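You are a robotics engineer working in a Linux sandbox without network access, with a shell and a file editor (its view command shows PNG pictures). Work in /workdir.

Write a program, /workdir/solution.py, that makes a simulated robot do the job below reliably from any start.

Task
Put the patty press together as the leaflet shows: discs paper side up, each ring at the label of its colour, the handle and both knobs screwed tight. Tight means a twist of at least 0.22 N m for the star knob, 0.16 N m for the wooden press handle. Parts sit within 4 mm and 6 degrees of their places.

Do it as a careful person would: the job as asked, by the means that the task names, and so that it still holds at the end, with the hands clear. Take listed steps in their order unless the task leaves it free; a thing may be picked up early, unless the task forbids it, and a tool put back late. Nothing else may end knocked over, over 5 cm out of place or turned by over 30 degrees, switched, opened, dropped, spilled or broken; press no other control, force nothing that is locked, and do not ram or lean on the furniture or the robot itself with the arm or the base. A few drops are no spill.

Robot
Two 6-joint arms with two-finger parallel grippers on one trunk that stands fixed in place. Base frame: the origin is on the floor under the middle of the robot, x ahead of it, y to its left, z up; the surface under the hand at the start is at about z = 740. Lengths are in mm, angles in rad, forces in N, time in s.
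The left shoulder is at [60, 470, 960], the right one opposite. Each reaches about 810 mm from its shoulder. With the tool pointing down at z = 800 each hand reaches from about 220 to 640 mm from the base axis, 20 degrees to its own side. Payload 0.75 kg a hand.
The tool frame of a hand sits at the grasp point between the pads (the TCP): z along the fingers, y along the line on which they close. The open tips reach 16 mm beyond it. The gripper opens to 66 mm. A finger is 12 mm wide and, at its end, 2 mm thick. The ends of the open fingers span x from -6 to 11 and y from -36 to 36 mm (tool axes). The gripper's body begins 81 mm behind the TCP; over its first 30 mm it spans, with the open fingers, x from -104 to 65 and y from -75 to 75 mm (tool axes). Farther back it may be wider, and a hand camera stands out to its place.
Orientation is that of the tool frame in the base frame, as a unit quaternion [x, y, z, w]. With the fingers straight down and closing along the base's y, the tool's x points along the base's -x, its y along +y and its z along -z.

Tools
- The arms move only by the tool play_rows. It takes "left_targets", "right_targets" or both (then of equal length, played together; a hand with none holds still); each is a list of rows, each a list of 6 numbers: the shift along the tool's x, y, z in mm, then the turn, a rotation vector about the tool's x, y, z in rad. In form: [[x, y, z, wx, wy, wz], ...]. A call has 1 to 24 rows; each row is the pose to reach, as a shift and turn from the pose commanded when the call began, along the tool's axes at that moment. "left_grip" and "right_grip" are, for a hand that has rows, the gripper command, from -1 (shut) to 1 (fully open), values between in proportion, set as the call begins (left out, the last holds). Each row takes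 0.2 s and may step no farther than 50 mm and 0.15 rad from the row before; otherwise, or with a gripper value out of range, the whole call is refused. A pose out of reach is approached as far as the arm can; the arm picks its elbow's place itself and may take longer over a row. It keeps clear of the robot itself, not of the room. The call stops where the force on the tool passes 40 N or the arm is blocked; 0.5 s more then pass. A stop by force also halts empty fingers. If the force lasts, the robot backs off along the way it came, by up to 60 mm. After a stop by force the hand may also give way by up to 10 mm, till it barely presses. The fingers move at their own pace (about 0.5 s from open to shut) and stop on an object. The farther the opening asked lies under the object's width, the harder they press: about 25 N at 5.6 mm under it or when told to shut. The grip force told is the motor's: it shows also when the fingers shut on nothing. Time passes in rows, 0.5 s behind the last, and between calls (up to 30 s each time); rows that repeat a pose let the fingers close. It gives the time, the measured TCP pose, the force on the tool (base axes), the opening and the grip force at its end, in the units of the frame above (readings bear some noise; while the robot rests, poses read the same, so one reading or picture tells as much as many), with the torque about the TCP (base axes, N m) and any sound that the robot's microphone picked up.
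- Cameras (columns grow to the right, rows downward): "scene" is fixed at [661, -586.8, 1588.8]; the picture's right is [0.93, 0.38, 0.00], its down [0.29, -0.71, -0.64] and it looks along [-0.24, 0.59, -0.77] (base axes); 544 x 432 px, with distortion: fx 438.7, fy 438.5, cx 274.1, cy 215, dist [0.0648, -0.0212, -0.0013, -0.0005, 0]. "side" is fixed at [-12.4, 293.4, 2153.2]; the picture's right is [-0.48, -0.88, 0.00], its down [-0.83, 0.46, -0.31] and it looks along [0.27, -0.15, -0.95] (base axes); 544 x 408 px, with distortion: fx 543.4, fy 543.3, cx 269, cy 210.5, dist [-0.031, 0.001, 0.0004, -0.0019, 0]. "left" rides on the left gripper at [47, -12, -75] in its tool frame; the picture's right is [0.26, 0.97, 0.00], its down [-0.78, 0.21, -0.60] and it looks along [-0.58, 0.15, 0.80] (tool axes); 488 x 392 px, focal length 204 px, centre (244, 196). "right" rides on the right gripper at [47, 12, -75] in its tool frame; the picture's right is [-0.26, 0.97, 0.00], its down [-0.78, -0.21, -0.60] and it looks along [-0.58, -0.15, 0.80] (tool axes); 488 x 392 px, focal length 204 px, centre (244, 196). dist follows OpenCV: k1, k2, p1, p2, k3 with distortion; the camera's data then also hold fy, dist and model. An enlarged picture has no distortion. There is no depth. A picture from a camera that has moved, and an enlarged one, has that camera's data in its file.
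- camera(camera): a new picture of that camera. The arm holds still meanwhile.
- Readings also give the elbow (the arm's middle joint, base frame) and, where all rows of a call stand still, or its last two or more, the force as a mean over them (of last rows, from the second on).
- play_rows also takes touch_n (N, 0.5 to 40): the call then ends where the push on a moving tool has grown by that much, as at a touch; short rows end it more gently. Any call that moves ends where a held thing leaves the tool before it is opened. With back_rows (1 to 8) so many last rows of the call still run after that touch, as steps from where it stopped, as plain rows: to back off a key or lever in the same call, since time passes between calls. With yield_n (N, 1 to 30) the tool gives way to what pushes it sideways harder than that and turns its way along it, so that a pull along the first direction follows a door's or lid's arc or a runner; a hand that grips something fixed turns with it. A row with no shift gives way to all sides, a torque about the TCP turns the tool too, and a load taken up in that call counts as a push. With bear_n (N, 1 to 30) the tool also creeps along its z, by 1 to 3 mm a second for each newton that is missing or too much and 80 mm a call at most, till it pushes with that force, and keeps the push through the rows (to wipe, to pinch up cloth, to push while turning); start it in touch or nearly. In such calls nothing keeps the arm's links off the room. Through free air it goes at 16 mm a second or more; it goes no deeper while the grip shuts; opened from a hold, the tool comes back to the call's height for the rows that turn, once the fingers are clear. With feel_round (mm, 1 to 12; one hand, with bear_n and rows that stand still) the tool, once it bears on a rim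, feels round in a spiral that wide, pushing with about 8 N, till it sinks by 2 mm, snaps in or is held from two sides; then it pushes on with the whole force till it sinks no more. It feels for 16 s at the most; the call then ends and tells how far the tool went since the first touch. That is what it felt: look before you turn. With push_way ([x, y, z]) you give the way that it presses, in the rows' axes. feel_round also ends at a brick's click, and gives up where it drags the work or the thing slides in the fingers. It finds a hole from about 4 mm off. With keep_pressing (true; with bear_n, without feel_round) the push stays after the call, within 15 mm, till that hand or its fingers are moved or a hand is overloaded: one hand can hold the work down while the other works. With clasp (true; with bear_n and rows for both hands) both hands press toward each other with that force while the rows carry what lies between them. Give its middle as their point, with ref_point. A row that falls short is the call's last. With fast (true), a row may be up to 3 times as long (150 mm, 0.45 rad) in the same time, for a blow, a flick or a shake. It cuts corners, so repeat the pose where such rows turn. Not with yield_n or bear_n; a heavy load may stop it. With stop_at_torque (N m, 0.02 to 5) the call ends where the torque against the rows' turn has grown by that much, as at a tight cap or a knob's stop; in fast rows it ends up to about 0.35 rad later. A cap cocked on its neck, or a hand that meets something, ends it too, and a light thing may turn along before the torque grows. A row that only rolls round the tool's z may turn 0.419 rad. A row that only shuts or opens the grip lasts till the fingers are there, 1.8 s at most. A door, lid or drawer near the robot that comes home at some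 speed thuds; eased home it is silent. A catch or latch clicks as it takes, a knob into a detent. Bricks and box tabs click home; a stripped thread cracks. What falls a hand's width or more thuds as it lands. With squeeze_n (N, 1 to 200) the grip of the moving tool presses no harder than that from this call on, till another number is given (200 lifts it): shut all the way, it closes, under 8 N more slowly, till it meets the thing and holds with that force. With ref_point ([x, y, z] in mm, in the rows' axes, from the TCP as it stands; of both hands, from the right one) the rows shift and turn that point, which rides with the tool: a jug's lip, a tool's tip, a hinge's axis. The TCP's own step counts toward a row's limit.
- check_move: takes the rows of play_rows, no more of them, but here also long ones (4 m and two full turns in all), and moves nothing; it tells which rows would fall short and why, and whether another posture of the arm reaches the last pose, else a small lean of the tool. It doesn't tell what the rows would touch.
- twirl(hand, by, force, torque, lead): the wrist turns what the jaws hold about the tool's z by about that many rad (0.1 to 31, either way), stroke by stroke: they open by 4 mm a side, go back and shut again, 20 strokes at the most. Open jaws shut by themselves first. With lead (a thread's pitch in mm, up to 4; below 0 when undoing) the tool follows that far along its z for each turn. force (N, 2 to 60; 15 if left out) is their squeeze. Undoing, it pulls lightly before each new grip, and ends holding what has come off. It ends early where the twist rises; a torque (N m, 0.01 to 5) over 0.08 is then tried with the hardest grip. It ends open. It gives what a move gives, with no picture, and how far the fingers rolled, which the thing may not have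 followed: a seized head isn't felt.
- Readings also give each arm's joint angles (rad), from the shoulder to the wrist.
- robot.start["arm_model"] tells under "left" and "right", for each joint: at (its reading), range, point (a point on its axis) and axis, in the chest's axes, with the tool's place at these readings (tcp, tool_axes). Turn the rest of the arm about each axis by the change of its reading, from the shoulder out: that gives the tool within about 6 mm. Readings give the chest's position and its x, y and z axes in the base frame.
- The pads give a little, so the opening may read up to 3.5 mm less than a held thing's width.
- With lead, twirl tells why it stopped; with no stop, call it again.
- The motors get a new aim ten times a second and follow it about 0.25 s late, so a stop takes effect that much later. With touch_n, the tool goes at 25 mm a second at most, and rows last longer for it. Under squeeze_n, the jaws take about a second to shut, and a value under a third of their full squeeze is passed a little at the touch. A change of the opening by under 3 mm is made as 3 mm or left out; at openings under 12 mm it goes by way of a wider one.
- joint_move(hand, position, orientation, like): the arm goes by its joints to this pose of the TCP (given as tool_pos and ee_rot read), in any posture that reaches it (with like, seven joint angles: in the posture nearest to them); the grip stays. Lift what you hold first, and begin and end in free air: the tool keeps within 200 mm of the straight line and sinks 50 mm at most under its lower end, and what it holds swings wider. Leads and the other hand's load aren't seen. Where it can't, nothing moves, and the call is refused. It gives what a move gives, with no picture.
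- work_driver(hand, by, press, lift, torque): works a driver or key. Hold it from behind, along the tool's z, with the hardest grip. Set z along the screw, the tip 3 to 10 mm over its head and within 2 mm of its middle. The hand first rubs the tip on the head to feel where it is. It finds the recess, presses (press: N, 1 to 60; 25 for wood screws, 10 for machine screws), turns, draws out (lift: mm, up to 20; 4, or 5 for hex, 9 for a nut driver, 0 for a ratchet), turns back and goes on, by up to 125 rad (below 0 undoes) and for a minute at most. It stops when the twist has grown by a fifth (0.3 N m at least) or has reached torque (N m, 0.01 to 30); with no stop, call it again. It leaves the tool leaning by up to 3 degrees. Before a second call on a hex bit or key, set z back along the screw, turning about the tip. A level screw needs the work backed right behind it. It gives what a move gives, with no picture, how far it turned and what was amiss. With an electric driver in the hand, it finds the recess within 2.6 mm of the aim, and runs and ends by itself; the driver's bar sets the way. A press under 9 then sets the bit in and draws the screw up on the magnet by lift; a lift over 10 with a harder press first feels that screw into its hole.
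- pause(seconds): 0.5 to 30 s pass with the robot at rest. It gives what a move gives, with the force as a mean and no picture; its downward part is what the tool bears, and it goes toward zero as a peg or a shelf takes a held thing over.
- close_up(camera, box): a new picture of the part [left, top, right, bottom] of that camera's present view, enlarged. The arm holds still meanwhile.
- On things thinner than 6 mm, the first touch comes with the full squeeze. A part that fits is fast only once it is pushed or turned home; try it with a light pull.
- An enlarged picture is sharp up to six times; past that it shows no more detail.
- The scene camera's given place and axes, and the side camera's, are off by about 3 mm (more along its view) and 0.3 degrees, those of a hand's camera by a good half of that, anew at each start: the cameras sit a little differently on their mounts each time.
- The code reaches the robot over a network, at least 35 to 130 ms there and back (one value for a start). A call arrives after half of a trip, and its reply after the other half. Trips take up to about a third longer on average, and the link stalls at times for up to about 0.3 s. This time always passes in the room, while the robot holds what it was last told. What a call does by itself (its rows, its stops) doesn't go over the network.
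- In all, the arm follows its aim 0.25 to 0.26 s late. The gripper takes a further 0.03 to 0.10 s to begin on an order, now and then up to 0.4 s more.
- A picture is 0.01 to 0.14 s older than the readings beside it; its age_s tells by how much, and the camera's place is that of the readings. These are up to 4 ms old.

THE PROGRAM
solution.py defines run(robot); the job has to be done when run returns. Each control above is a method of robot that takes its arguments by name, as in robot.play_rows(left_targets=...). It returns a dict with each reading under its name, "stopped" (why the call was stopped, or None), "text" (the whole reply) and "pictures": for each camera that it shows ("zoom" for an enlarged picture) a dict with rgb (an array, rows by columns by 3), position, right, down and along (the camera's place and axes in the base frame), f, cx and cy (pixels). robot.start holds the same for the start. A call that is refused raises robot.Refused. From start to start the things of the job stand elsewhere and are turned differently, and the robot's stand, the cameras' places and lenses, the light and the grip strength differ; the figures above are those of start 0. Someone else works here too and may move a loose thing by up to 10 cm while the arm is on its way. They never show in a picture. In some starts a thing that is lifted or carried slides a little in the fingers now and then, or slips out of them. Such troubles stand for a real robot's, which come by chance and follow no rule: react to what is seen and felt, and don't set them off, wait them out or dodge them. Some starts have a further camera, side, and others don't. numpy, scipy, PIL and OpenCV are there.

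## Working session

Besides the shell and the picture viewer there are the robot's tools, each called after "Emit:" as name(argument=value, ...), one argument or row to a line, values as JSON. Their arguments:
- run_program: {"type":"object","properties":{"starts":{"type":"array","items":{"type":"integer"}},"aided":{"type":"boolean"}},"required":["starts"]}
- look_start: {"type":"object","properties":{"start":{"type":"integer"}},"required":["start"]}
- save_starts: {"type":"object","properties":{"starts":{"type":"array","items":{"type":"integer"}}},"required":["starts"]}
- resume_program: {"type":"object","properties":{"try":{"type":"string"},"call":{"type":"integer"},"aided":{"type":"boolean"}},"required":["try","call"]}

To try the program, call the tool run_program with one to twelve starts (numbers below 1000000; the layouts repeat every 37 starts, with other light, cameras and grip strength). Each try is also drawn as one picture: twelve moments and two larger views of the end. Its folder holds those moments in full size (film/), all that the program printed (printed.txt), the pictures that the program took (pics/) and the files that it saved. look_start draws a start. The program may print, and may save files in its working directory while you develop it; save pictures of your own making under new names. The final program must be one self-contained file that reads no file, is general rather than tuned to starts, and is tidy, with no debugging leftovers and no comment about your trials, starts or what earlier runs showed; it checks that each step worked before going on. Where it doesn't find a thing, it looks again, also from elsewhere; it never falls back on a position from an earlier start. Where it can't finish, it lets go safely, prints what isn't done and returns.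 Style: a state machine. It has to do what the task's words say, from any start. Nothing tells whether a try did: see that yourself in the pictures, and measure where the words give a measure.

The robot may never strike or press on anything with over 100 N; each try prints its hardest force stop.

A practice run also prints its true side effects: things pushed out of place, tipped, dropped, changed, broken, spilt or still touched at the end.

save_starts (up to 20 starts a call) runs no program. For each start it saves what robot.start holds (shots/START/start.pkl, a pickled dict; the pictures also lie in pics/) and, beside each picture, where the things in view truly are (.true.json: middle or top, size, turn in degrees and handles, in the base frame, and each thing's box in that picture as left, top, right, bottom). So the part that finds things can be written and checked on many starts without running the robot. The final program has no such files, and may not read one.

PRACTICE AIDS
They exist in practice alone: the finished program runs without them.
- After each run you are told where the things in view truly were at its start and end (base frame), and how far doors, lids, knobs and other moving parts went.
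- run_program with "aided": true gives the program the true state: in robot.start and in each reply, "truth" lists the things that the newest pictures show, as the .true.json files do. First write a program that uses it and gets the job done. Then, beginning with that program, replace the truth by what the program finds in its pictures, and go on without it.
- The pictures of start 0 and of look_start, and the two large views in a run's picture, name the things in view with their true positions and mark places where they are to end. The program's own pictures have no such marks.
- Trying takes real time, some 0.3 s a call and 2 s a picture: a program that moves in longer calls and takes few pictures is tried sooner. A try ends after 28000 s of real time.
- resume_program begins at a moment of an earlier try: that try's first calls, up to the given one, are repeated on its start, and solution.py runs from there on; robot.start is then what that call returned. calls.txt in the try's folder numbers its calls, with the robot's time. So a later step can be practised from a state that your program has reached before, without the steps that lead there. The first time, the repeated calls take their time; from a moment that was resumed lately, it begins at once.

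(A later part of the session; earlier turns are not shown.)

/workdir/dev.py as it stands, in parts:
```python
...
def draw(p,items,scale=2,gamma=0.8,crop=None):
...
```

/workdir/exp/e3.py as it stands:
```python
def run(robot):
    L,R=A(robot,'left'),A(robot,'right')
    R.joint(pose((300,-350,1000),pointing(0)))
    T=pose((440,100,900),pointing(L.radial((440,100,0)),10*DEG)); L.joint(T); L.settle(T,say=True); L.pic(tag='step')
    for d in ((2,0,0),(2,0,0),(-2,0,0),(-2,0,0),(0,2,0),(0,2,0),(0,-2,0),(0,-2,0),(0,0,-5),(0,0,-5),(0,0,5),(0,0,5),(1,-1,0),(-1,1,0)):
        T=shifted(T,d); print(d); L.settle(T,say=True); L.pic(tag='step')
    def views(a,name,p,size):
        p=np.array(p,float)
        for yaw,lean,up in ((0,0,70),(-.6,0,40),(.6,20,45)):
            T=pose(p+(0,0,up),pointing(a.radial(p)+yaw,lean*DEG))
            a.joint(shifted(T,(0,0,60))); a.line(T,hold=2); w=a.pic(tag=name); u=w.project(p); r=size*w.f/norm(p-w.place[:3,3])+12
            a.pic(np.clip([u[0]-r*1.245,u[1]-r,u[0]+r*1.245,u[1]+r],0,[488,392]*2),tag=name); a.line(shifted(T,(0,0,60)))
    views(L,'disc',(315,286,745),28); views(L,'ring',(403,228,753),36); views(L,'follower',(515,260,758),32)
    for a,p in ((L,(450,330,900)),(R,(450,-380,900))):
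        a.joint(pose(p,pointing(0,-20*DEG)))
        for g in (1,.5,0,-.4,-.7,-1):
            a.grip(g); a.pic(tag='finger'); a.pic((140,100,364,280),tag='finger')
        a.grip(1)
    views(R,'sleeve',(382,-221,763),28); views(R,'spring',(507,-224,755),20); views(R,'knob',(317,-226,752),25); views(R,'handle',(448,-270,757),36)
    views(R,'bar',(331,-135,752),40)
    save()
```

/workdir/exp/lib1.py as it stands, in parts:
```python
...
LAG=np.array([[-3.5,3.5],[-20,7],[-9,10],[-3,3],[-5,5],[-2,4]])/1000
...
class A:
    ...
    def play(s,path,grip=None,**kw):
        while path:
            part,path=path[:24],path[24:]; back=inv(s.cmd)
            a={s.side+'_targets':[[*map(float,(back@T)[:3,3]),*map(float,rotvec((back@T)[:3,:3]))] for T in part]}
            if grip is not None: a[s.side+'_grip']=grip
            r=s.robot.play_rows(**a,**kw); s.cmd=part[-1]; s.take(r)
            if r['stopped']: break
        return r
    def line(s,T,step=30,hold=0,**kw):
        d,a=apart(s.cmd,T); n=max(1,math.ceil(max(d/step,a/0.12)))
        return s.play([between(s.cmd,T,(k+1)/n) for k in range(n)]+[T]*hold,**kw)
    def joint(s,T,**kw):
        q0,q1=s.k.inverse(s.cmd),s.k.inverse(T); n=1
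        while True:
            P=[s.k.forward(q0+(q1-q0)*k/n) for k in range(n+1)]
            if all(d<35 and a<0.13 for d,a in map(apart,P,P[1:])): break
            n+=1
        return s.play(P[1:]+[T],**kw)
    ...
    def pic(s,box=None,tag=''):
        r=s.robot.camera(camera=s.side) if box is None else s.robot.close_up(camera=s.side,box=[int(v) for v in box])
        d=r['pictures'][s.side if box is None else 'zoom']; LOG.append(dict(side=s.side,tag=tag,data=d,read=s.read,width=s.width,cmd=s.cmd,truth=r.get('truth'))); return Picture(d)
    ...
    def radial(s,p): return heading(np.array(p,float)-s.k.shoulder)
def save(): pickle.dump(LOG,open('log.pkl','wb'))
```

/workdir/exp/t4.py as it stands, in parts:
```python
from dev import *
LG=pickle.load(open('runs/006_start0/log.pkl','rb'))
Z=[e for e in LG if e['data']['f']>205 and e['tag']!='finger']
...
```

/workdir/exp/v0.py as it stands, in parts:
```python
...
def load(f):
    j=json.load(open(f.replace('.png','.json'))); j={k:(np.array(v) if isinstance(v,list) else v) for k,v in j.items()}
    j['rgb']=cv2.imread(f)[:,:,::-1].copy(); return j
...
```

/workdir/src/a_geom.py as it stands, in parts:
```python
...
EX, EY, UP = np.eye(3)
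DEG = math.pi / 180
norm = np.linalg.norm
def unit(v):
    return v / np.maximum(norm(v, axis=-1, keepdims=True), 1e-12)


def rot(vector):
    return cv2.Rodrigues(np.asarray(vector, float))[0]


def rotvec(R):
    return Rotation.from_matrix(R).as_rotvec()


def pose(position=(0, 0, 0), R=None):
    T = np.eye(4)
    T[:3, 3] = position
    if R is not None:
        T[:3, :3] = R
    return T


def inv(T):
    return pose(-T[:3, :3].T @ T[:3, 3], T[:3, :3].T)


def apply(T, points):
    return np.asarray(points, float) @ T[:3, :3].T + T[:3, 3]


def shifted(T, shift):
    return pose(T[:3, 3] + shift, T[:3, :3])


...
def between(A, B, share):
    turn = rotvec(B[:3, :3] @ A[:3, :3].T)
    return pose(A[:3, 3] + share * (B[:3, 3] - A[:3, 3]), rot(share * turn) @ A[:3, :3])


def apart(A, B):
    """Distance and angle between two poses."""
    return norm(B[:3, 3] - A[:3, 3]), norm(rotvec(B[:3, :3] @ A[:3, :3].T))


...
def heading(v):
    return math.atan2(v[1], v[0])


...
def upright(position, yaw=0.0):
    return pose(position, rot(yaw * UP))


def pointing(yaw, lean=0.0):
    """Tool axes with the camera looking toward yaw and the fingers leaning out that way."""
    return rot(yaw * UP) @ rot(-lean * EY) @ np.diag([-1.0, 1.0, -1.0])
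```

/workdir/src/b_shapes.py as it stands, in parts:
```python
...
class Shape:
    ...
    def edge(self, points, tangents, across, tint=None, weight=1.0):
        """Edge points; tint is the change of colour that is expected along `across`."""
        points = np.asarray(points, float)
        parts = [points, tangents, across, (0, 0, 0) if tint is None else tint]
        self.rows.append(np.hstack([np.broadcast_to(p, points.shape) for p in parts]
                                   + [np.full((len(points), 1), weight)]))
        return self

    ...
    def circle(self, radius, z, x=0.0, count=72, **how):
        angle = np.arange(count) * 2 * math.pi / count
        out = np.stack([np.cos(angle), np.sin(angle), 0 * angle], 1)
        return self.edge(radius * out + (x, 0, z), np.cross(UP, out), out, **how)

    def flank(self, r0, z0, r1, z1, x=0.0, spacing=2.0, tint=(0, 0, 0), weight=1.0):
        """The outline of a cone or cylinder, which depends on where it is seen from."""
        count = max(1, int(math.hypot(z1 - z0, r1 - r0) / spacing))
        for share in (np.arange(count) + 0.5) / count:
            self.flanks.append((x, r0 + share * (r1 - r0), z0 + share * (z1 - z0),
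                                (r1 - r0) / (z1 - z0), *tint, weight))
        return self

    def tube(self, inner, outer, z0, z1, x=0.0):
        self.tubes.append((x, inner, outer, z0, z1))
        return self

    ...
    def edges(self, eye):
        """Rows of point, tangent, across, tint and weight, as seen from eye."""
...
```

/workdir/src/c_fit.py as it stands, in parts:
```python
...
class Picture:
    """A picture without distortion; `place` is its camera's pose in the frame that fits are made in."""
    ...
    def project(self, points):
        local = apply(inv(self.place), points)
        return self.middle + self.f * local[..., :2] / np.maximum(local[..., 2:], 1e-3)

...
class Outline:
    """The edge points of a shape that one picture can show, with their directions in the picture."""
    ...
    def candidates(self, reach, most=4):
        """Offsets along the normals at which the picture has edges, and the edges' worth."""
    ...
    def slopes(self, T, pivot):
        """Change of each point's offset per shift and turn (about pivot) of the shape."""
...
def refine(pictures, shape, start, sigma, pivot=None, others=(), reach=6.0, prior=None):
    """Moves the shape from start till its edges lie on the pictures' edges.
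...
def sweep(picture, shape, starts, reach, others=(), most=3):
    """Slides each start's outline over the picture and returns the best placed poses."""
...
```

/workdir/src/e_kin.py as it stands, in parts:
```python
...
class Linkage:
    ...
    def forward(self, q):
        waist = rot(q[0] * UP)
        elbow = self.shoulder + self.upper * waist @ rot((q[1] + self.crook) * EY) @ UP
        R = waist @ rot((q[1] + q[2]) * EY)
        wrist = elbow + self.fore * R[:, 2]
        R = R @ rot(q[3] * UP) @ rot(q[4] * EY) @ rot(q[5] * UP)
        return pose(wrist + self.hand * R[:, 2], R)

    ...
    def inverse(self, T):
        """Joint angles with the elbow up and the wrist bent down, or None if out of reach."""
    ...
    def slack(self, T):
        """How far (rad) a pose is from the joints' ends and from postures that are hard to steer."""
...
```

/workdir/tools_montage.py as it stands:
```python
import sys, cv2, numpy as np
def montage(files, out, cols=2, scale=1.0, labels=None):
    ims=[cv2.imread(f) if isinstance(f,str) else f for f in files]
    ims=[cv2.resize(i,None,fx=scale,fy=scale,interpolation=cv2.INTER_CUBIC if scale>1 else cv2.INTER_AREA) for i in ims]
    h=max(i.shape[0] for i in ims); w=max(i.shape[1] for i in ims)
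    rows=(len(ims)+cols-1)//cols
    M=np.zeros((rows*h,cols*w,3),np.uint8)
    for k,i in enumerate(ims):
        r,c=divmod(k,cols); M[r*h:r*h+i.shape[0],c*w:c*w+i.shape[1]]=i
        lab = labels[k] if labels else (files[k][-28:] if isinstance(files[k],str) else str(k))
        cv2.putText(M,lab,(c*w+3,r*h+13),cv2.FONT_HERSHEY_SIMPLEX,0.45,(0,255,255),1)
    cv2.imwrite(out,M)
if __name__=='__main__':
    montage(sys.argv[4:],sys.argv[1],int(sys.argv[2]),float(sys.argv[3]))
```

View /workdir/tmp/m.png

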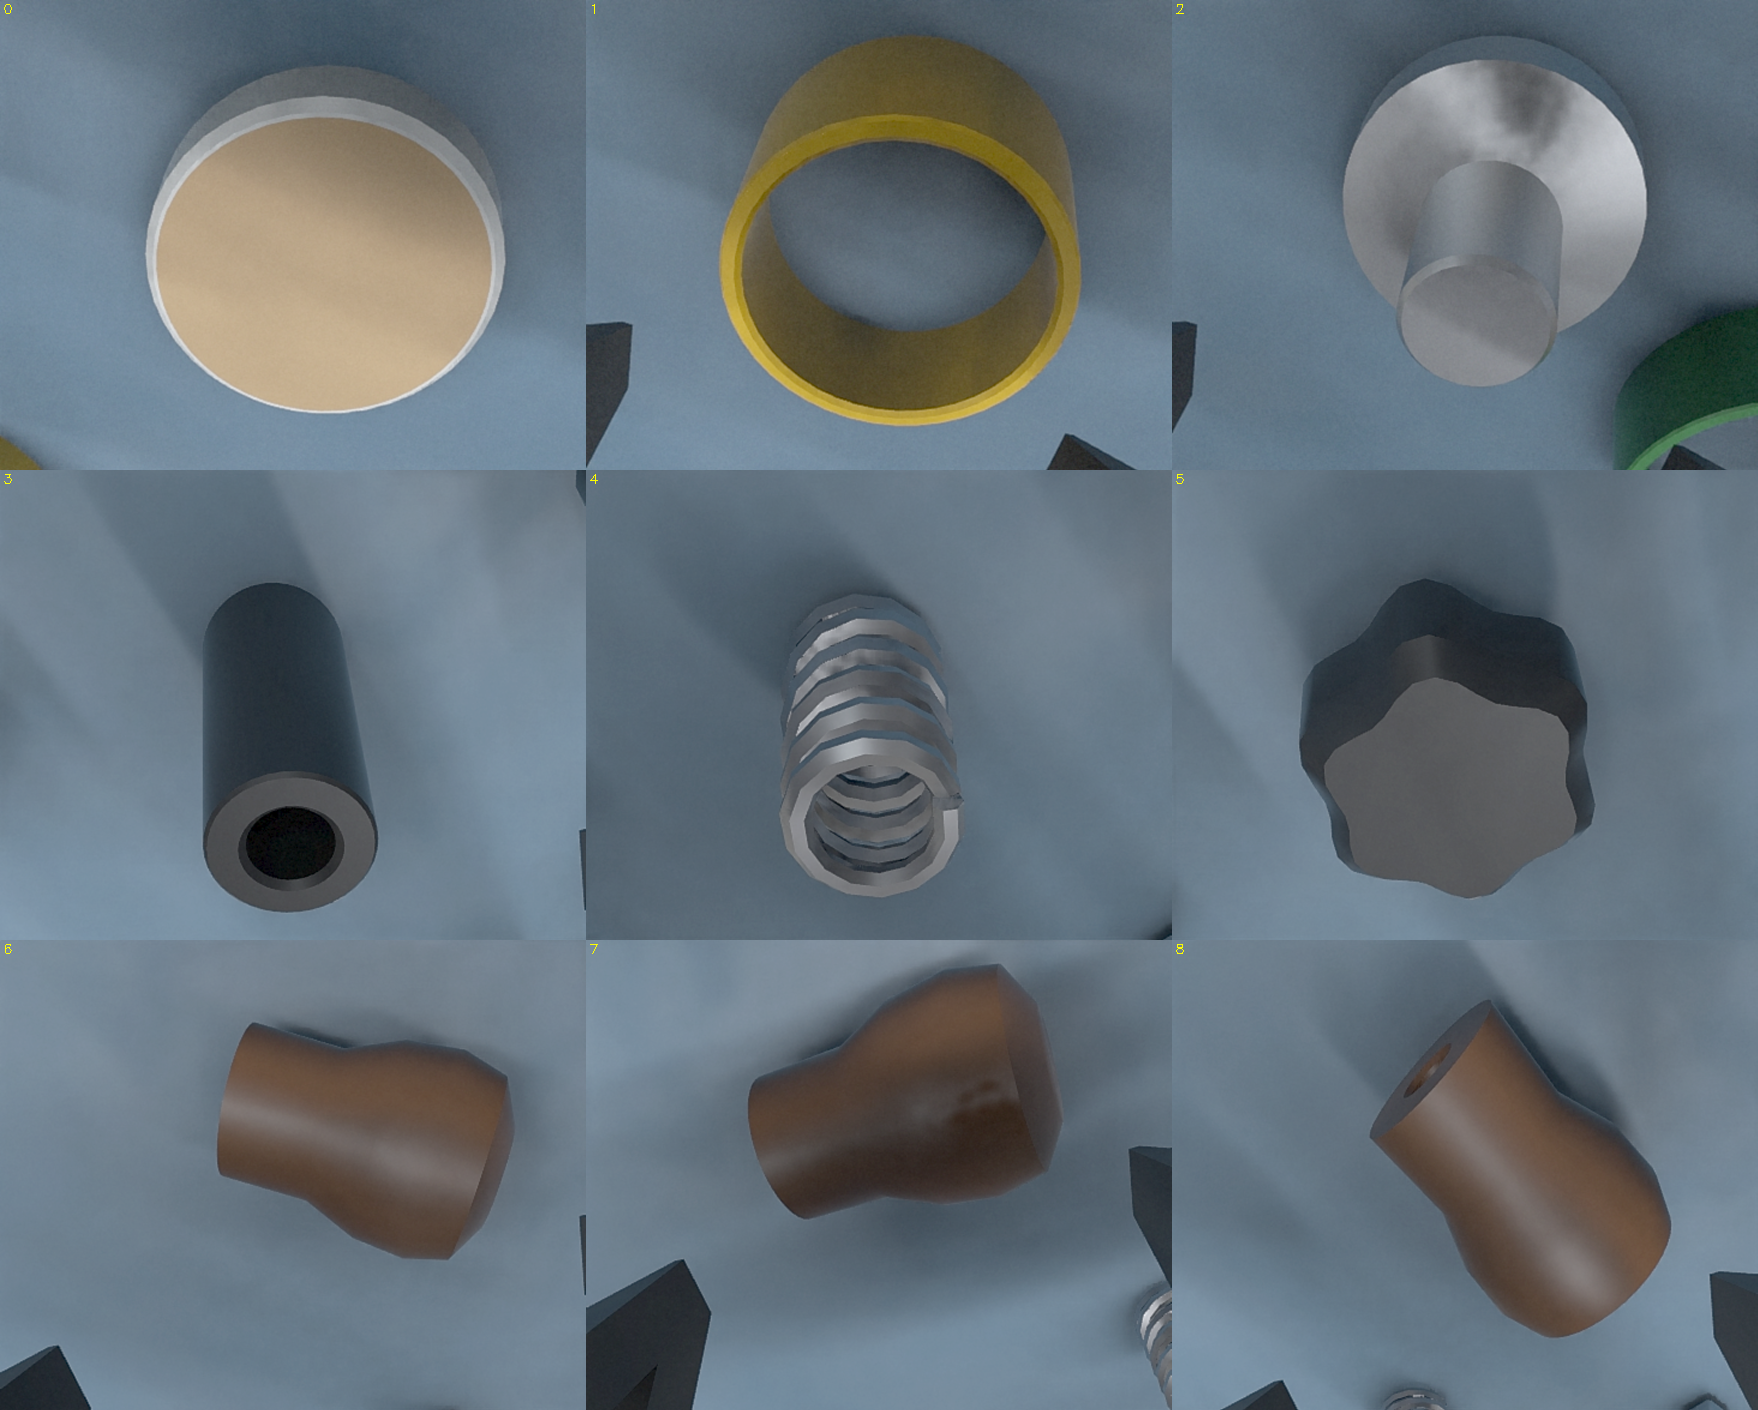

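View /workdir/tmp/m2.png

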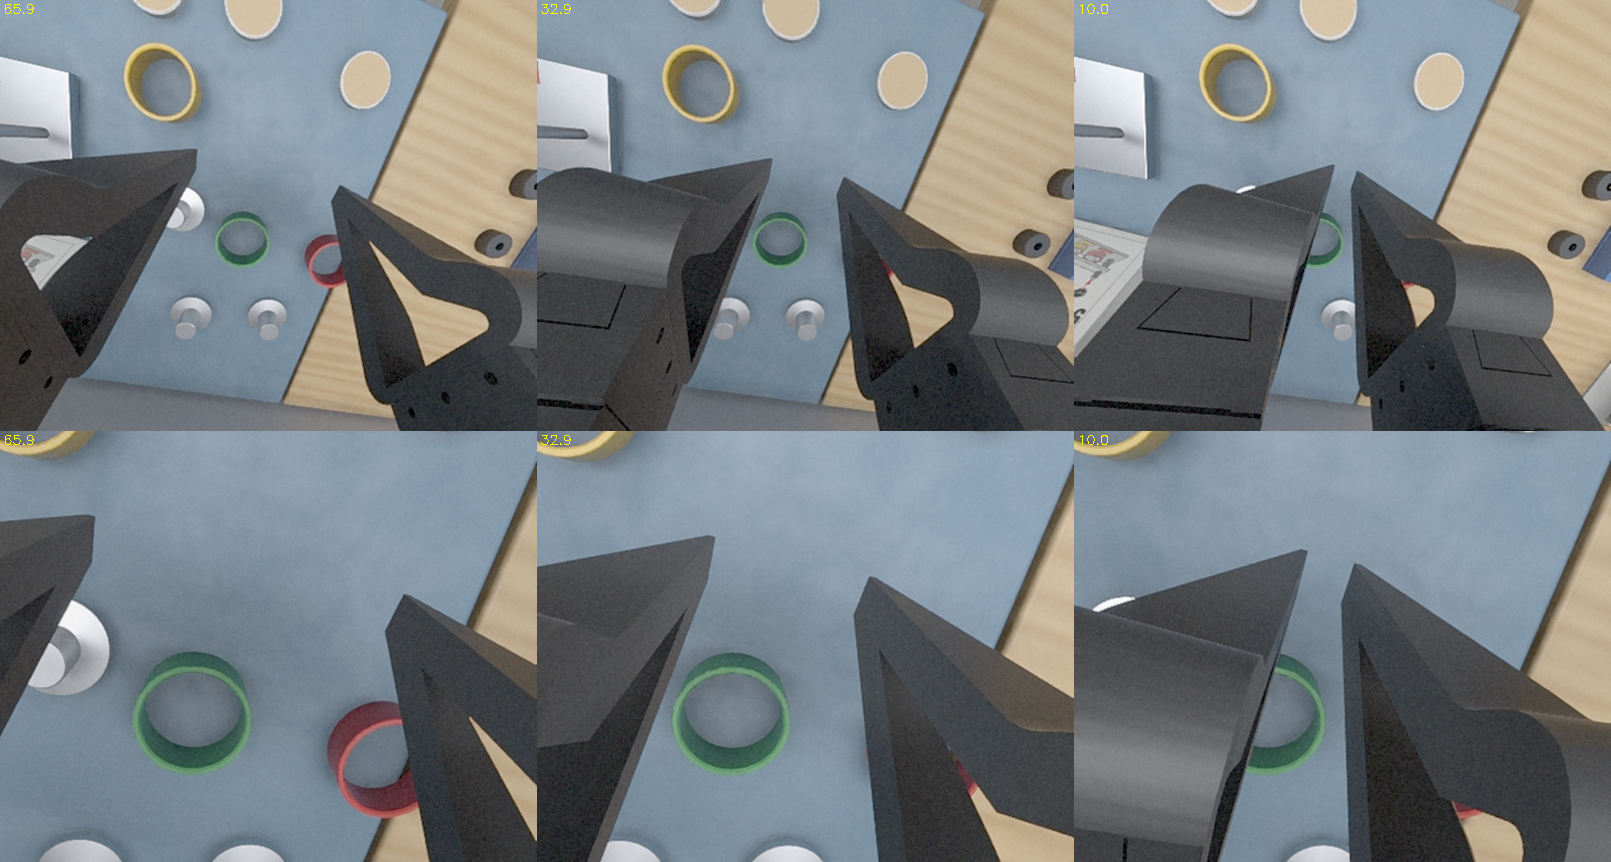

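```bash
cd /workdir; cat > exp/calib.py <<'EOF'
from dev import *
def calibrate(make, P, free, obs, rounds=6, psig=3.0, quiet=False):
    """obs: list of dict(pics,T,sigma,pivot,prior, arg)"""
    P=dict(P); P0=dict(P)
    for it in range(rounds):
        N=np.eye(len(free))/psig**2; g=np.array([(P0[k]-P[k])/psig**2 for k in free])
        for o in obs:
            mk=lambda Q:make(*o.get('arg',()),**Q)
            S=mk(P); f=refine(o['pics'],S,o['T'],o['sigma'],o.get('pivot'),reach=o.get('reach',5) if it<2 else 3,prior=o['prior']); o['T']=f.T; o['fit']=f
            A=[];b=[];w=[]
            for p in o['pics']:
                ol=Outline(p,S,f.T)
                if len(ol.local)<3: continue
                eye=apply(inv(f.T),p.place[:3,3]); rows=S.edges(eye)
                idx=np.array([np.argmin(norm(rows[:,:3]-l,axis=1)) for l in ol.local])
                wide=[6,4,3,2,2,2,2,2,2,2][it]; off,wo=ol.candidates(wide); bel=wo*np.exp(-.5*(off/(wide*.45))**2); k=bel.argmax(1)
                r=off[np.arange(len(k)),k]; ww=bel.max(1)/(bel.max(1)+.15)
                J=[]
                for name in free:
                    r2=mk({**P,name:P[name]+1e-4}).edges(eye)
                    if len(r2)!=len(rows): r2=mk({**P,name:P[name]-1e-4}).edges(eye); sg=-1
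                    else: sg=1
                    J.append(sg*((p.project(apply(f.T,r2[idx,:3]))-ol.pixels)*ol.normal).sum(1)/1e-4)
                A.append(np.c_[np.array(J).T,ol.slopes(f.T,f.pivot)]); b.append(r); w.append(ww)
            A=np.vstack(A); b=np.concatenate(b); w=np.concatenate(w)
            H=(A*w[:,None]).T@A; h=A.T@(w*b); n=len(free); K=np.diag(1/np.array(o['sigma'],float)**2); H[n:,n:]+=K
            piv=o.get('pivot'); piv=o['prior'][:3,3] if piv is None else piv
            h[n:]-=K@np.r_[f.pivot-piv,rotvec(f.T[:3,:3]@o['prior'][:3,:3].T)]
            G=H[:n,n:]@np.linalg.inv(H[n:,n:]); N+=H[:n,:n]-G@H[n:,:n]; g+=h[:n]-G@h[n:]
        d=np.linalg.solve(N,g)
        for k,v in zip(free,d): P[k]+=v
    sd=np.sqrt(np.diag(np.linalg.inv(N)))
    print({k:f'{P[k]:.2f}±{s:.2f}' for k,s in zip(free,sd)},'support',[round(o['fit'].support,2) for o in obs][:14])
    return P
def darkmask(p): p.covered=cv2.dilate(cv2.morphologyEx((p.smooth.max(2)<38).astype(np.uint8),cv2.MORPH_OPEN,np.ones((7,7))),np.ones((5,5)))
EOF
cat > exp/t5.py <<'EOF'
from calib import *
LG=pickle.load(open('runs/006_start0/log.pkl','rb'))
def disc(R=25,H=9,paper=23.2,top=23.6,ch=1.5): return Shape().tube(0,R,0,H-ch).tube(0,top,0,H).circle(paper,H).circle(R,H-ch).circle(R,0).flank(R,0,R,H-ch)
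def ring(R=29.5,H=26,r=26,m=27.2,ch=1.2): return Shape().tube(r,R,ch,H-ch).tube(m,R,0,H).circle(R,H).circle(R,0).circle(m,H).circle(r,H-ch).circle(r,ch).flank(R,0,R,H)
def follower(R=25,h=7,r=11,H=36,top=10,ch=1,foot=1,h2=8): return Shape().tube(0,R,foot,h).tube(0,r,0,H-ch).circle(R,h).circle(R,foot).circle(r,h2,count=36).circle(top,H,count=36).circle(r,H-ch,count=36).flank(r,h2,r,H-ch)
def sleeve(R=11,H=46,top=10.5,m=6.8,r=5.8,ch=1,oc=.5): return Shape().tube(r,R,0,H-ch).circle(R,0,count=36).circle(top,H,count=36).circle(R,H-oc,count=36).circle(m,H,count=36).circle(r,H-ch,count=36).flank(R,0,R,H)
def knob(R=17.5,a=1.5,top=15,ta=1.3,H=24,h1=21,h0=10):
    s=Shape().tube(0,R-a,h0,h1).tube(0,top-ta,h0,H); t=np.arange(72)*2*np.pi/72; o=np.stack([np.cos(t),np.sin(t),0*t],1)
    for r,w,z in ((top,ta,H),(R,a,h1),(R,a,h0)):
        s.edge((r+w*np.cos(6*t))[:,None]*o+(0,0,z),unit(np.cross(UP,o)*(r+w*np.cos(6*t))[:,None]-o*(6*w*np.sin(6*t))[:,None]),o)
    return s
def handle(r0=12,r1=12.5,z1=17,r2=16.5,z2=29,r3=17.5,z3=37,r4=16,z4=45,r5=10,z5=50):
    pr=[(r0,0),(r1,z1),(r2,z2),(r3,z3),(r4,z4),(r5,z5)]; s=Shape().circle(r0,0,count=36).circle(r4,z4,count=36).circle(r5,z5,count=24)
    for (a,za),(b,zb) in zip(pr,pr[1:]):
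        s.flank(a,za,b,zb,spacing=1.5)
        for k in range(4): s.tube(0,min(a+(b-a)*k/4,a+(b-a)*(k+1)/4),za+(zb-za)*k/4,za+(zb-za)*(k+1)/4)
    return s
import inspect
def defaults(f): return {k:v.default for k,v in inspect.signature(f).parameters.items() if v.default is not inspect._empty}
E={'left':pose((.5,-1.5,-3),rot(np.array([.9,-.3,-3.2])*DEG)),'right':pose((2,-1.5,0),rot(np.array([1.5,1.4,-.8])*DEG))}
out=[]
for name,mk,at,free in (('disc',disc,(315,286),['paper','ch','H']),('ring',ring,(403,228),['r','m','ch','H']),('follower',follower,(515,260),['h','r','top','ch','foot','h2']),('sleeve',sleeve,(382,-221),['top','m','r','ch','oc','H']),('knob',knob,(317,-226),['R','a','top','ta','h1','h0']),('handle',handle,(441,-267),['r0','r1','z1','r2','z2','r3','z3','r4','z4','r5','z5'])):
    obs=[]; es=[e for e in LG if e['tag']==name]
    for w,z in zip(es[::2],es[1::2]):
        pics=[Picture(e['data']) for e in (w,z)]
        for p in pics: p.place=w['read']@E[w['side']]@inv(w['read'])@p.told
        S=mk(); T=upright((*at,740)); starts=[T]; sig=[5,5,2,.02,.02,.3]
        if name=='knob': starts=[upright((*at,740),a*DEG) for a in range(0,60,10)]
        if name=='handle':
            starts=[pose((*at,756),rot(a*DEG*UP)@rot(80*DEG*EY))@pose((0,0,-27)) for a in range(0,360,15)]; sig=[5,5,1.5,.2,.2,.2]
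        c=sweep(pics[1],S,starts,70,most=5)
        f=max([refine(pics[1:],S,T,sig,reach=14) for T in c],key=lambda f:f.support)
        obs.append(dict(pics=pics[1:],T=f.T,prior=f.T if name in('handle','knob') else T,sigma=sig,reach=8))
    print(name); P=calibrate(mk,defaults(mk),free,obs)
    for o in obs: print('   ',o['T'][:3,3],o['T'][:3,2])
    out+=[draw(o['pics'][0],[(mk(**P),o['T'])],1,.6) for o in obs[1:]]
montage(out,'tmp/m.png',4,0.9)
EOF
./py exp/t5.py
```

```text
disc
{'paper': '23.26±0.02', 'ch': '1.25±0.06', 'H': '8.95±0.12'} support [np.float64(0.53), np.float64(0.12), np.float64(0.97)]
    [315.58 287.34 740.11] [-0. -0.  1.]
    [302.09 287.04 739.44] [-0.01 -0.01  1.  ]
    [317.33 287.8  741.82] [-0.01 -0.    1.  ]
ring
{'r': '25.94±0.02', 'm': '27.00±0.02', 'ch': '0.77±0.05', 'H': '25.46±0.11'} support [np.float64(0.97), np.float64(0.98), np.float64(0.87)]
    [403.38 228.95 739.98] [ 0.01 -0.    1.  ]
    [401.6  229.08 739.86] [ 0.01 -0.01  1.  ]
    [405.79 229.23 740.33] [-0.01 -0.    1.  ]
follower
{'h': '10.52±0.19', 'r': '11.00±0.03', 'top': '11.00±0.03', 'ch': '0.01±0.09', 'foot': '10.51±0.19', 'h2': '8.00±3.00'} support [np.float64(0.93), np.float64(0.9), np.float64(0.41)]
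    [515.05 260.34 740.7 ] [ 0.02 -0.    1.  ]
    [512.74 261.18 742.54] [ 0.02 -0.01  1.  ]
    [518.78 261.72 738.08] [0.02 0.01 1.  ]
sleeve
{'top': '10.65±0.02', 'm': '6.67±0.02', 'r': '5.67±0.02', 'ch': '1.17±0.06', 'oc': '0.64±0.06', 'H': '45.70±0.31'} support [np.float64(1.0), np.float64(0.93), np.float64(0.97)]
    [ 381.6  -221.56  740.07] [0.01 0.   1.  ]
    [ 378.98 -220.99  740.15] [0.03 0.   1.  ]
    [ 388.79 -222.46  740.24] [-0.02  0.01  1.  ]
knob
{'R': '17.59±0.17', 'a': '1.40±0.02', 'top': '14.80±0.15', 'ta': '1.19±0.02', 'h1': '20.84±0.07', 'h0': '8.96±0.19'} support [np.float64(0.83), np.float64(0.77), np.float64(0.81)]
    [ 317.04 -225.54  738.4 ] [0.   0.01 1.  ]
    [ 315.04 -225.75  738.42] [ 0.02 -0.    1.  ]
    [ 323.75 -226.99  739.92] [-0.03  0.01  1.  ]
handle
{'r0': '13.17±0.09', 'r1': '13.23±0.10', 'z1': '16.39±0.26', 'r2': '17.18±0.15', 'z2': '26.44±0.40', 'r3': '18.22±0.13', 'z3': '36.57±0.38', 'r4': '16.26±0.12', 'z4': '44.73±0.29', 'r5': '9.01±0.13', 'z5': '48.98±0.32'} support [np.float64(0.95), np.float64(0.91), np.float64(0.98)]
    [ 437.41 -287.74  749.36] [0.01 0.99 0.14]
    [ 435.65 -287.57  749.82] [0.01 0.99 0.15]
    [ 443.29 -289.07  751.65] [0.02 0.99 0.14]
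```

View /workdir/tmp/m.png

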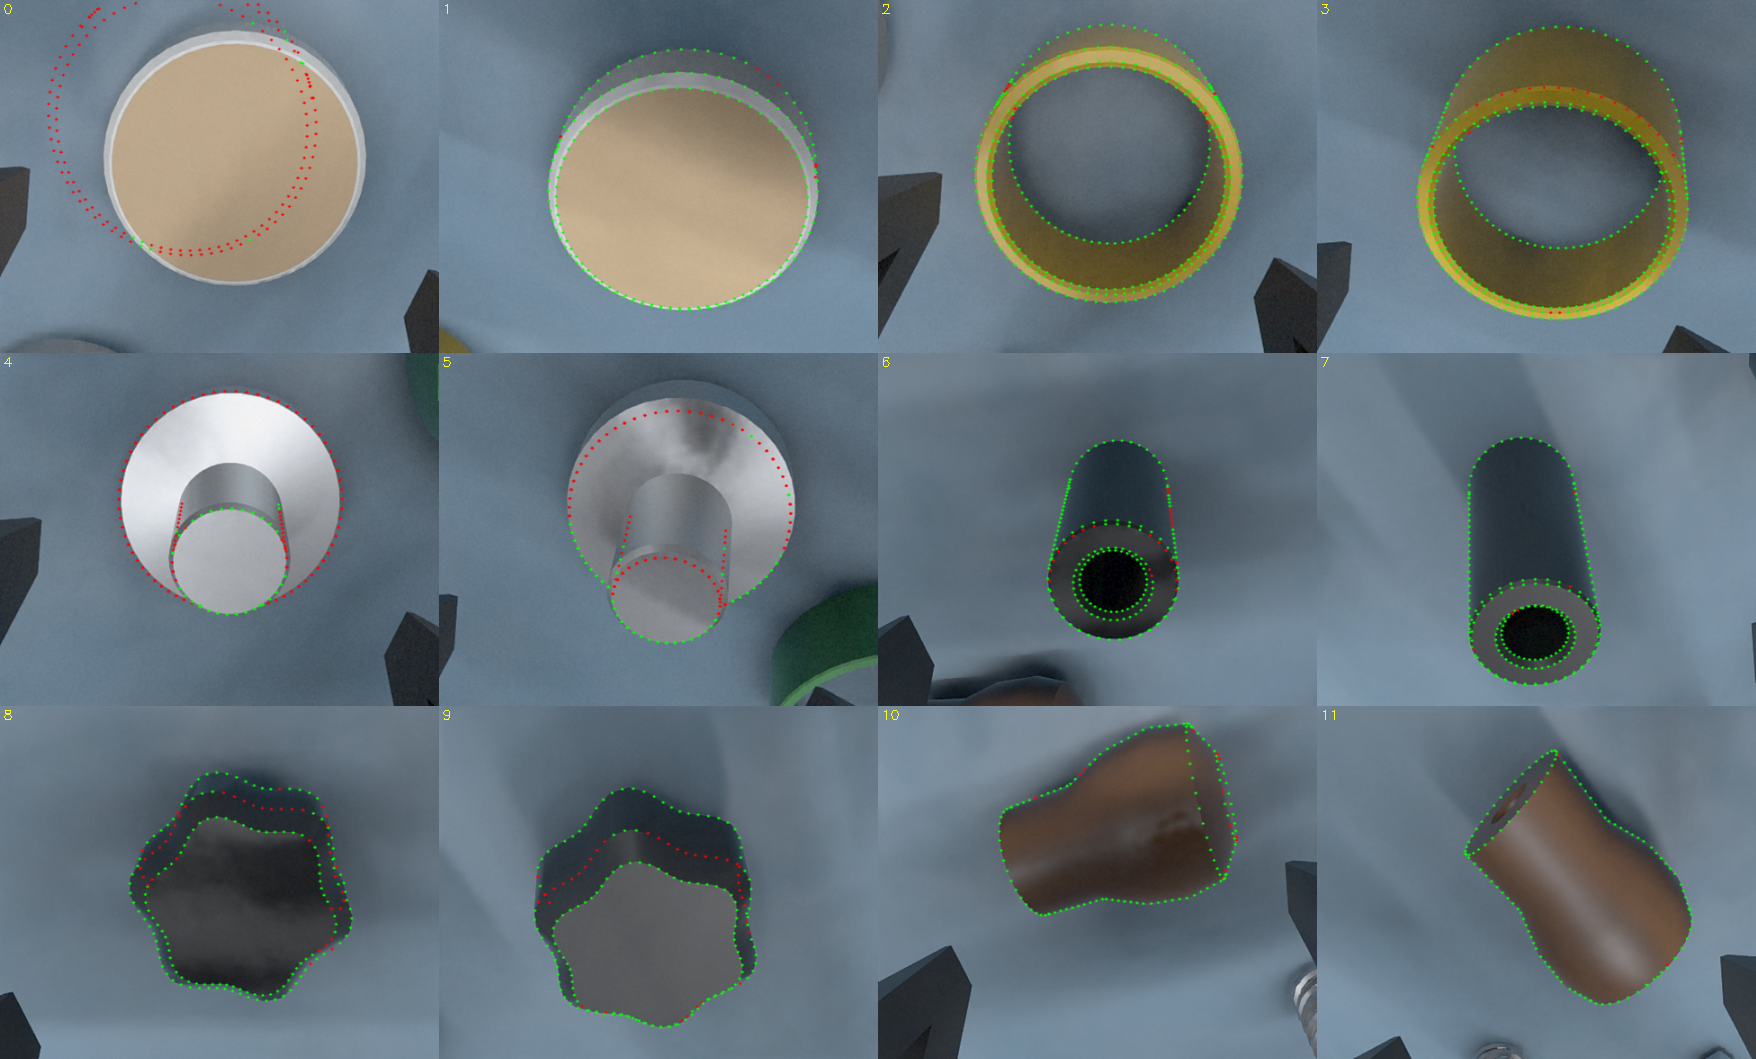

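```bash
cd /workdir; cat >> exp/lib1.py <<'EOF'
BACK=np.array([12,36,30,12,20,12])/1000
def approach(s,T,tol=0.35,most=4,say=False):
    want=s.k.inverse(T); way=np.where(s.k.inverse(shifted(T,-2*UP))-want>=-1e-5,1,-1)
    aim=s.k.forward(want+np.where(way>0,LAG[:,1],LAG[:,0]))
    for i in range(most):
        q=s.k.inverse(aim); b=s.k.forward(q-way*BACK); d,a=apart(s.cmd,b); n=max(1,math.ceil(max(d/20,a/.1)))
        s.play([between(s.cmd,b,(k+1)/n) for k in range(n)]+[s.k.forward(q-way*BACK*u) for u in (1,.5,.2,.07,0,0)])
        d,a=apart(s.read,T)
        if say: print('   app',i,(s.read-T)[:3,3],round(a/DEG,2),way,((s.k.inverse(s.cmd)-s.k.inverse(s.read))*1000).round())
        if d<tol and a<.5*DEG: break
        aim=pose(aim[:3,3]+(T-s.read)[:3,3],(T[:3,:3]@s.read[:3,:3].T if a>.3*DEG else np.eye(3))@aim[:3,:3])
A.approach=approach
EOF
cat > exp/e4.py <<'EOF'
def run(robot):
    L,R=A(robot,'left'),A(robot,'right'); rng=np.random.default_rng(1)
    b=[t for t in robot.start['truth'] if 'base' in t['name']][0]; c=np.array(b['centre']); c[2]=752
    R.joint(pose((300,-350,1000),pointing(0)))
    for a,o,sg in ((L,R,1),(R,L,-1)):
        T=pose((c[0]-40,c[1]+100*sg,900),pointing(a.radial(c),15*DEG)); a.joint(T)
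        for d in ((0,0,0),(2,0,0),(0,-2,0),(-3,1,-5)):
            T=shifted(T,d); a.approach(T,say=True)
        for k in range(3):
            a.line(shifted(a.cmd,-5*UP),step=3,hold=1); print('   down',(a.read-T)[:3,3])
        n=0
        while n<36:
            p=c+(rng.uniform(-220,30),sg*rng.uniform(-100,330),rng.uniform(150,260))
            yaw=heading(c-p)+rng.uniform(-.9,.9); T=pose(p,pointing(yaw,rng.uniform(-20,35)*DEG))
            if a.k.slack(T)<.08: continue
            cam=T@pose((47,-12*sg,-75)); ax=T[:3,:3]@np.array([-.58,.15*sg,.8]); s=unit(c-cam[:3,3])
            if s@ax<.8 or s@T[:3,0]<-.65: continue
            a.joint(T); a.pic(tag='pose'); n+=1
            if n%6==0: a.pic((122,30,366,226),tag='zoom')
        a.joint(pose((300,350*sg,1000),pointing(0)))
    save()
EOF
./mkexp exp/e4.py
```

```text
(no output)
```

Emit:
run_program(
  starts=[0,13],
  aided=true,
)

```text
start 0: the program ran to its end; ended at 289 s after 199 calls; force stops 0; side effects: none; picture: runs/007_start0/film.png
truly, at the start (base frame, mm): patty press base middle [478.0, -7.0, 797.0], turned -85.0 degrees; lifter disc middle [325.0, 203.0, 744.0], turned -91.0 degrees; red mould ring middle [529.0, 443.0, 753.0], turned 151.0 degrees; press follower middle [515.0, 260.0, 758.0], turned 180.0 degrees; lifter disc middle [315.0, 286.0, 744.0], turned 29.0 degrees; yellow mould ring middle [403.0, 228.0, 753.0], turned 83.0 degrees; press follower middle [648.0, 298.0, 758.0], turned -125.0 degrees; lifter disc middle [338.0, 406.0, 744.0], turned 63.0 degrees; green mould ring middle [529.0, 334.0, 753.0], turned -94.0 degrees; press follower middle [628.0, 393.0, 758.0], turned 13.0 degrees; press bar middle [329.0, 2.0, 752.0], turned -89.0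 degrees; stop sleeve middle [382.0, -221.0, 763.0], turned -53.0 degrees; press spring middle [507.0, -224.0, 755.0], turned 157.0 degrees; stop sleeve middle [383.0, -112.0, 763.0], turned 24.0 degrees; press spring middle [274.0, -159.0, 755.0], turned 51.0 degrees; star knob middle [317.0, -226.0, 752.0], turned -45.0 degrees
truly, at the end (base frame, mm): patty press base middle [478.0, -7.0, 797.0], turned -85.0 degrees; lifter disc middle [325.0, 203.0, 744.0], turned -91.0 degrees; red mould ring middle [529.0, 443.0, 753.0], turned 151.0 degrees; press follower middle [515.0, 260.0, 758.0], turned 180.0 degrees; lifter disc middle [315.0, 286.0, 744.0], turned 29.0 degrees; yellow mould ring middle [403.0, 228.0, 753.0], turned 83.0 degrees; press follower middle [648.0, 298.0, 758.0], turned -125.0 degrees; lifter disc middle [338.0, 406.0, 744.0], turned 63.0 degrees; green mould ring middle [529.0, 334.0, 753.0], turned -94.0 degrees; press follower middle [628.0, 393.0, 758.0], turned 13.0 degrees; press bar middle [329.0, 2.0, 752.0], turned -89.0 degrees; stop sleeve middle [382.0, -221.0, 763.0], turned -53.0 degrees; press spring middle [507.0, -224.0, 755.0], turned 157.0 degrees; stop sleeve middle [383.0, -112.0, 763.0], turned 24.0 degrees; press spring middle [274.0, -159.0, 755.0], turned 51.0 degrees; star knob middle [317.0, -226.0, 752.0], turned -45.0 degrees
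 [ 1  1  1 -1 -1  1] [ 5.  6.  9. -4. -5.  2.]
   app 2 [ 0.1  0.5 -1. ] 0.17 [ 1  1  1 -1 -1  1] [ 3.  8.  2.  0.  3. -0.]
   app 3 [ 0.2  0.6 -0.2] 0.21 [ 1  1  1 -1 -1  1] [ 2.  8.  1. -2.  3. -2.]
   app 0 [-0.2  0.1 -1.1] 0.06 [ 1  1  1 -1 -1  1] [ 4.  7.  7. -3. -1.  3.]
   app 1 [-0.3  0.5 -0.6] 0.23 [ 1  1  1 -1 -1  1] [ 3.  7.  5. -1. -1. -1.]
   app 2 [-0.6  0.1 -0.4] 0.06 [ 1  1  1 -1 -1  1] [ 4.  9. -1. -3.  4.  3.]
   app 3 [ 0.4 -0.9  1.6] 0.17 [ 1  1  1 -1 -1  1] [ 5.  9.  5. -4.  1.  4.]
   app 0 [-0.4  1.1 -0.9] 0.23 [ 1  1  1 -1 -1  1] [ 2.  9.  4. -1. -3. -2.]
   app 1 [ 0.7 -0.3 -0.2] 0.25 [ 1  1  1 -1 -1  1] [ 2.  4. 11. -3. -8.  1.]
   app 2 [-1.  -0.8 -0.6] 0.23 [ 1  1  1 -1 -1  1] [ 5.  6.  5. -5.  0.  3.]
   app 3 [0.2 0.3 1.2] 0.12 [ 1  1  1 -1 -1  1] [ 4.  8.  7. -5. -3.  5.]
   app 0 [-0.4  0.7 -1. ] 0.35 [ 1  1  1 -1 -1  1] [ 4.  9.  3. -5.  2. -0.]
   app 1 [-0.1  0.   0.5] 0.14 [ 1  1  1 -1 -1  1] [ 3. 10.  2. -3.  2. -1.]
   app 2 [-0.4 -1.2 -0.9] 0.32 [ 1  1  1 -1 -1  1] [ 5.  5.  8. -2. -3.  3.]
   app 3 [0.5 0.5 1.4] 0.24 [ 1  1  1 -1 -1  1] [ 3.  9.  7. -0. -2.  3.]
   down [ 0.4  0.8 -4. ]
   down [ 0.4  0.7 -8.4]
   down [  1.5   1.2 -15.1]
   app 0 [-1.6  0.8 -1. ] 0.35 [ 1  1  1  1 -1 -1] [ 2.  6.  9. -3. -6.  0.]
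   app 1 [ 0.3 -0.7  0. ] 0.17 [ 1  1  1  1 -1 -1] [ 3.  6.  9. -1. -7. -2.]
   app 2 [ 0.  -0.3 -1. ] 0.24 [ 1  1  1  1 -1 -1] [ 4.  8.  0. -5.  4.  2.]
   app 3 [0.  0.1 0. ] 0.29 [ 1  1  1  1 -1 -1] [ 5.  4. 10. -5. -9.  2.]
   app 0 [-1.3  0.7 -0.9] 0.48 [ 1  1  1  1 -1 -1] [ 3.  6.  9. -5. -5. -2.]
   app 1 [-0.6 -0.2 -1.4] 0.28 [ 1  1  1  1 -1 -1] [ 2.  4.  8. -1. -6. -5.]
   app 2 [-0.9  0.3 -0.6] 0.28 [ 1  1  1  1 -1 -1] [-0.  5.  4. -1. -3. -7.]
   app 3 [ 1.4 -0.3  2.7] 0.19 [ 1  1  1  1 -1 -1] [ 3.  7. 10. -3. -9. -1.]
   app 0 [-1.  -0.1 -0.8] 0.35 [ 1  1  1  1 -1 -1] [ 5.  9.  3. -4.  1.  2.]
   app 1 [-1.3 -1.5 -4.2] 0.96 [ 1  1  1  1 -1 -1] [ 4.  1.  4. -1. -9. -1.]
   app 2 [1.5 2.3 3.9] 0.64 [ 1  1  1  1 -1 -1] [ 3.  3. 13. -3. -8. -2.]
   app 3 [-1.1 -0.7 -1.5] 0.21 [ 1  1  1  1 -1 -1] [ 2.  8. -0. -2.  4. -4.]
   app 0 [-2.8 -1.5 -2.7] 0.5 [ 1  1  1  1 -1 -1] [ 3.  9. -1. -0. -4. -1.]
   app 1 [1.4 1.6 1.4] 0.31 [ 1  1  1  1 -1 -1] [ 3.  6.  7. -4. -5. -0.]
   app 2 [ 0.2  0.9 -0.3] 0.25 [ 1  1  1  1 -1 -1] [ 1.  3. 12. -0. -8. -8.]
   app 3 [ 0.5 -1.4  0.7] 0.07 [ 1  1  1  1 -1 -1] [ 5.  6.  9. -4. -7.  1.]
   down [-0.3 -1.2 -4.2]
   down [ -1.   -1.7 -10. ]
   down [ -0.7  -1.3 -13.8]

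start 13: the program ran to its end; ended at 278 s after 199 calls; force stops 0; side effects: none; picture: runs/007_start13/film.png
truly, at the start (base frame, mm): patty press base middle [430.0, -49.0, 797.0], turned 90.0 degrees; lifter disc middle [363.0, 177.0, 744.0], turned 83.0 degrees; red mould ring middle [532.0, 360.0, 753.0], turned 76.0 degrees; press follower middle [523.0, 264.0, 758.0], turned -97.0 degrees; lifter disc middle [300.0, 266.0, 744.0], turned -89.0 degrees; yellow mould ring middle [462.0, 165.0, 753.0], turned -106.0 degrees; press follower middle [599.0, 232.0, 758.0], turned -160.0 degrees; lifter disc middle [370.0, 259.0, 744.0], turned 172.0 degrees; green mould ring middle [445.0, 265.0, 753.0], turned -90.0 degrees; press follower middle [663.0, 336.0, 758.0], turned 77.0 degrees; press bar middle [304.0, -40.0, 752.0], turned -93.0 degrees; stop sleeve middle [366.0, -268.0, 763.0], turned 156.0 degrees; press spring middle [480.0, -431.0, 755.0], turned 3.0 degrees; stop sleeve middle [435.0, -265.0, 763.0], turned 162.0 degrees; press spring middle [540.0, -357.0, 755.0], turned 166.0 degrees; star knob middle [306.0, -269.0, 752.0], turned -91.0 degrees
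truly, at the end (base frame, mm): patty press base middle [430.0, -49.0, 797.0], turned 90.0 degrees; lifter disc middle [363.0, 177.0, 744.0], turned 83.0 degrees; red mould ring middle [532.0, 360.0, 753.0], turned 76.0 degrees; press follower middle [523.0, 264.0, 758.0], turned -97.0 degrees; lifter disc middle [300.0, 266.0, 744.0], turned -89.0 degrees; yellow mould ring middle [462.0, 165.0, 753.0], turned -106.0 degrees; press follower middle [599.0, 232.0, 758.0], turned -160.0 degrees; lifter disc middle [370.0, 259.0, 744.0], turned 172.0 degrees; green mould ring middle [445.0, 265.0, 753.0], turned -90.0 degrees; press follower middle [663.0, 336.0, 758.0], turned 77.0 degrees; press bar middle [304.0, -40.0, 752.0], turned -93.0 degrees; stop sleeve middle [366.0, -268.0, 763.0], turned 156.0 degrees; press spring middle [480.0, -431.0, 755.0], turned 3.0 degrees; stop sleeve middle [435.0, -265.0, 763.0], turned 162.0 degrees; press spring middle [540.0, -357.0, 755.0], turned 166.0 degrees; star knob middle [306.0, -269.0, 752.0], turned -91.0 degrees
3 [ 1  1  1 -1 -1  1] [ 6.  3.  6. -5. -2.  5.]
   app 2 [1.2 0.1 3.2] 0.43 [ 1  1  1 -1 -1  1] [ 2.  8.  7.  1. -3. -2.]
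   app 3 [-1.1 -0.4 -0.7] 0.35 [ 1  1  1 -1 -1  1] [ 6.  7.  9. -5. -7.  6.]
   app 0 [ 0.5 -0.3 -1.4] 0.25 [ 1  1  1 -1 -1  1] [ 2.  4. 10.  1. -1. -3.]
   app 1 [-0.5  0.9  1.1] 0.14 [ 1  1  1 -1 -1  1] [ 2.  9.  6.  0. -2.  1.]
   app 2 [-1.2  0.5 -2.3] 0.12 [ 1  1  1 -1 -1  1] [ 3.  8. -1. -1.  3.  3.]
   app 3 [ 1.5 -0.3  1.7] 0.21 [ 1  1  1 -1 -1  1] [ 1.  7.  7.  2. -3. -3.]
   app 0 [0.  0.7 0.1] 0.28 [ 1  1  1 -1 -1  1] [ 1. 10.  5.  3. -1. -3.]
   app 1 [-2.8  0.6 -2.8] 0.37 [ 1  1  1 -1 -1  1] [ 6.  9. -3. -2. -1.  4.]
   app 2 [ 2.3 -0.4  2.9] 0.56 [ 1  1  1 -1 -1  1] [ 1. 12.  2.  3. -0.  2.]
   app 3 [0.  0.2 0.1] 0.1 [ 1  1  1 -1 -1  1] [ 2. 12.  2.  1. -1.  4.]
   app 0 [-1.   0.5  0.3] 0.11 [ 1  1  1 -1 -1  1] [ 4. 11.  5. -2. -3.  2.]
   app 1 [-0.1 -0.3 -0.5] 0.39 [ 1  1  1 -1 -1  1] [ 3.  9.  5.  4. -3. -5.]
   app 2 [0.9 0.8 0. ] 0.15 [ 1  1  1 -1 -1  1] [ 0. 10.  4.  5. -2. -5.]
   app 3 [-0.3  0.5 -0.2] 0.34 [ 1  1  1 -1 -1  1] [ 1. 10.  4.  3. -5. -1.]
   down [ 0.7  0.2 -5.2]
   down [ 0.5  0.3 -8.9]
   down [ -0.1   1.1 -14. ]
   app 0 [-1.2 -0.4  0.3] 0.26 [ 1  1  1  1 -1 -1] [ 1. 12.  2.  8.  1. -7.]
   app 1 [-0.6 -0.8 -2.3] 0.31 [ 1  1  1  1 -1 -1] [ 3.  8.  1.  2. -1. -5.]
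   app 2 [0.  1.3 0.3] 0.4 [ 1  1  1  1 -1 -1] [ 0.  6.  6.  3. -4. -2.]
   app 3 [ 0.2 -0.5  0.3] 0.33 [ 1  1  1  1 -1 -1] [ 1.  9.  2.  5.  2. -7.]
   app 0 [-1.5  0.4 -1.2] 0.1 [ 1  1  1  1 -1 -1] [-0.  7.  5.  6. -1. -7.]
   app 1 [-0.1  1.1 -1.3] 0.37 [ 1  1  1  1 -1 -1] [-2.  1. 12.  4. -6. -5.]
   app 2 [ 0.8 -0.8  2.6] 0.39 [ 1  1  1  1 -1 -1] [ 1.  8.  9.  3. -4. -3.]
   app 3 [ 0.1 -0.9  0.1] 0.25 [ 1  1  1  1 -1 -1] [ 1. 10.  6.  8. -2. -6.]
   app 0 [-0.8 -0.7  0.4] 0.16 [ 1  1  1  1 -1 -1] [ 2. 11.  4.  6. -2. -4.]
   app 1 [-0.6  0.6 -0.8] 0.1 [ 1  1  1  1 -1 -1] [ 1.  9.  5.  6. -3. -6.]
   app 2 [-0.3  0.6  0.5] 0.15 [ 1  1  1  1 -1 -1] [ -1.  10.   7.   7.  -4. -11.]
   app 3 [ 0.4 -1.2 -1. ] 0.15 [ 1  1  1  1 -1 -1] [ 2. 10.  3.  6. -1. -8.]
   app 0 [-1.2  0.2 -0.9] 0.2 [ 1  1  1  1 -1 -1] [ 0.  8.  4.  7.  1. -5.]
   app 1 [0.2 0.4 0.7] 0.21 [ 1  1  1  1 -1 -1] [-1.  7.  9.  9. -5. -9.]
   app 2 [-0.3 -0.9  0.5] 0.26 [ 1  1  1  1 -1 -1] [ 0. 12.  2.  8.  1. -7.]
   app 3 [-0.4  1.6 -0.6] 0.17 [ 1  1  1  1 -1 -1] [-0.  7.  9.  0. -5. -4.]
   down [-0.6  1.6 -6. ]
   down [ -0.7   1.4 -10.3]
   down [ -0.7   1.5 -15.3]
```

```bash
cd /workdir; ls -d runs/* | tail -2; ls -l --time-style=full-iso runs/00[78]*/{log.pkl,pics/000_left.png}
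```

```text
runs/007_start0
runs/007_start13
-rw-r--r-- 1 agent agent 48458740 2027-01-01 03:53:07.990337328 +0000 runs/007_start0/log.pkl
-rw-r--r-- 1 agent agent   284302 1970-01-01 00:00:00.000000000 +0000 runs/007_start0/pics/000_left.png
-rw-r--r-- 1 agent agent 48458740 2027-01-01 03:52:57.330336938 +0000 runs/007_start13/log.pkl
-rw-r--r-- 1 agent agent   257320 1970-01-01 00:00:00.000000000 +0000 runs/007_start13/pics/000_left.png
```

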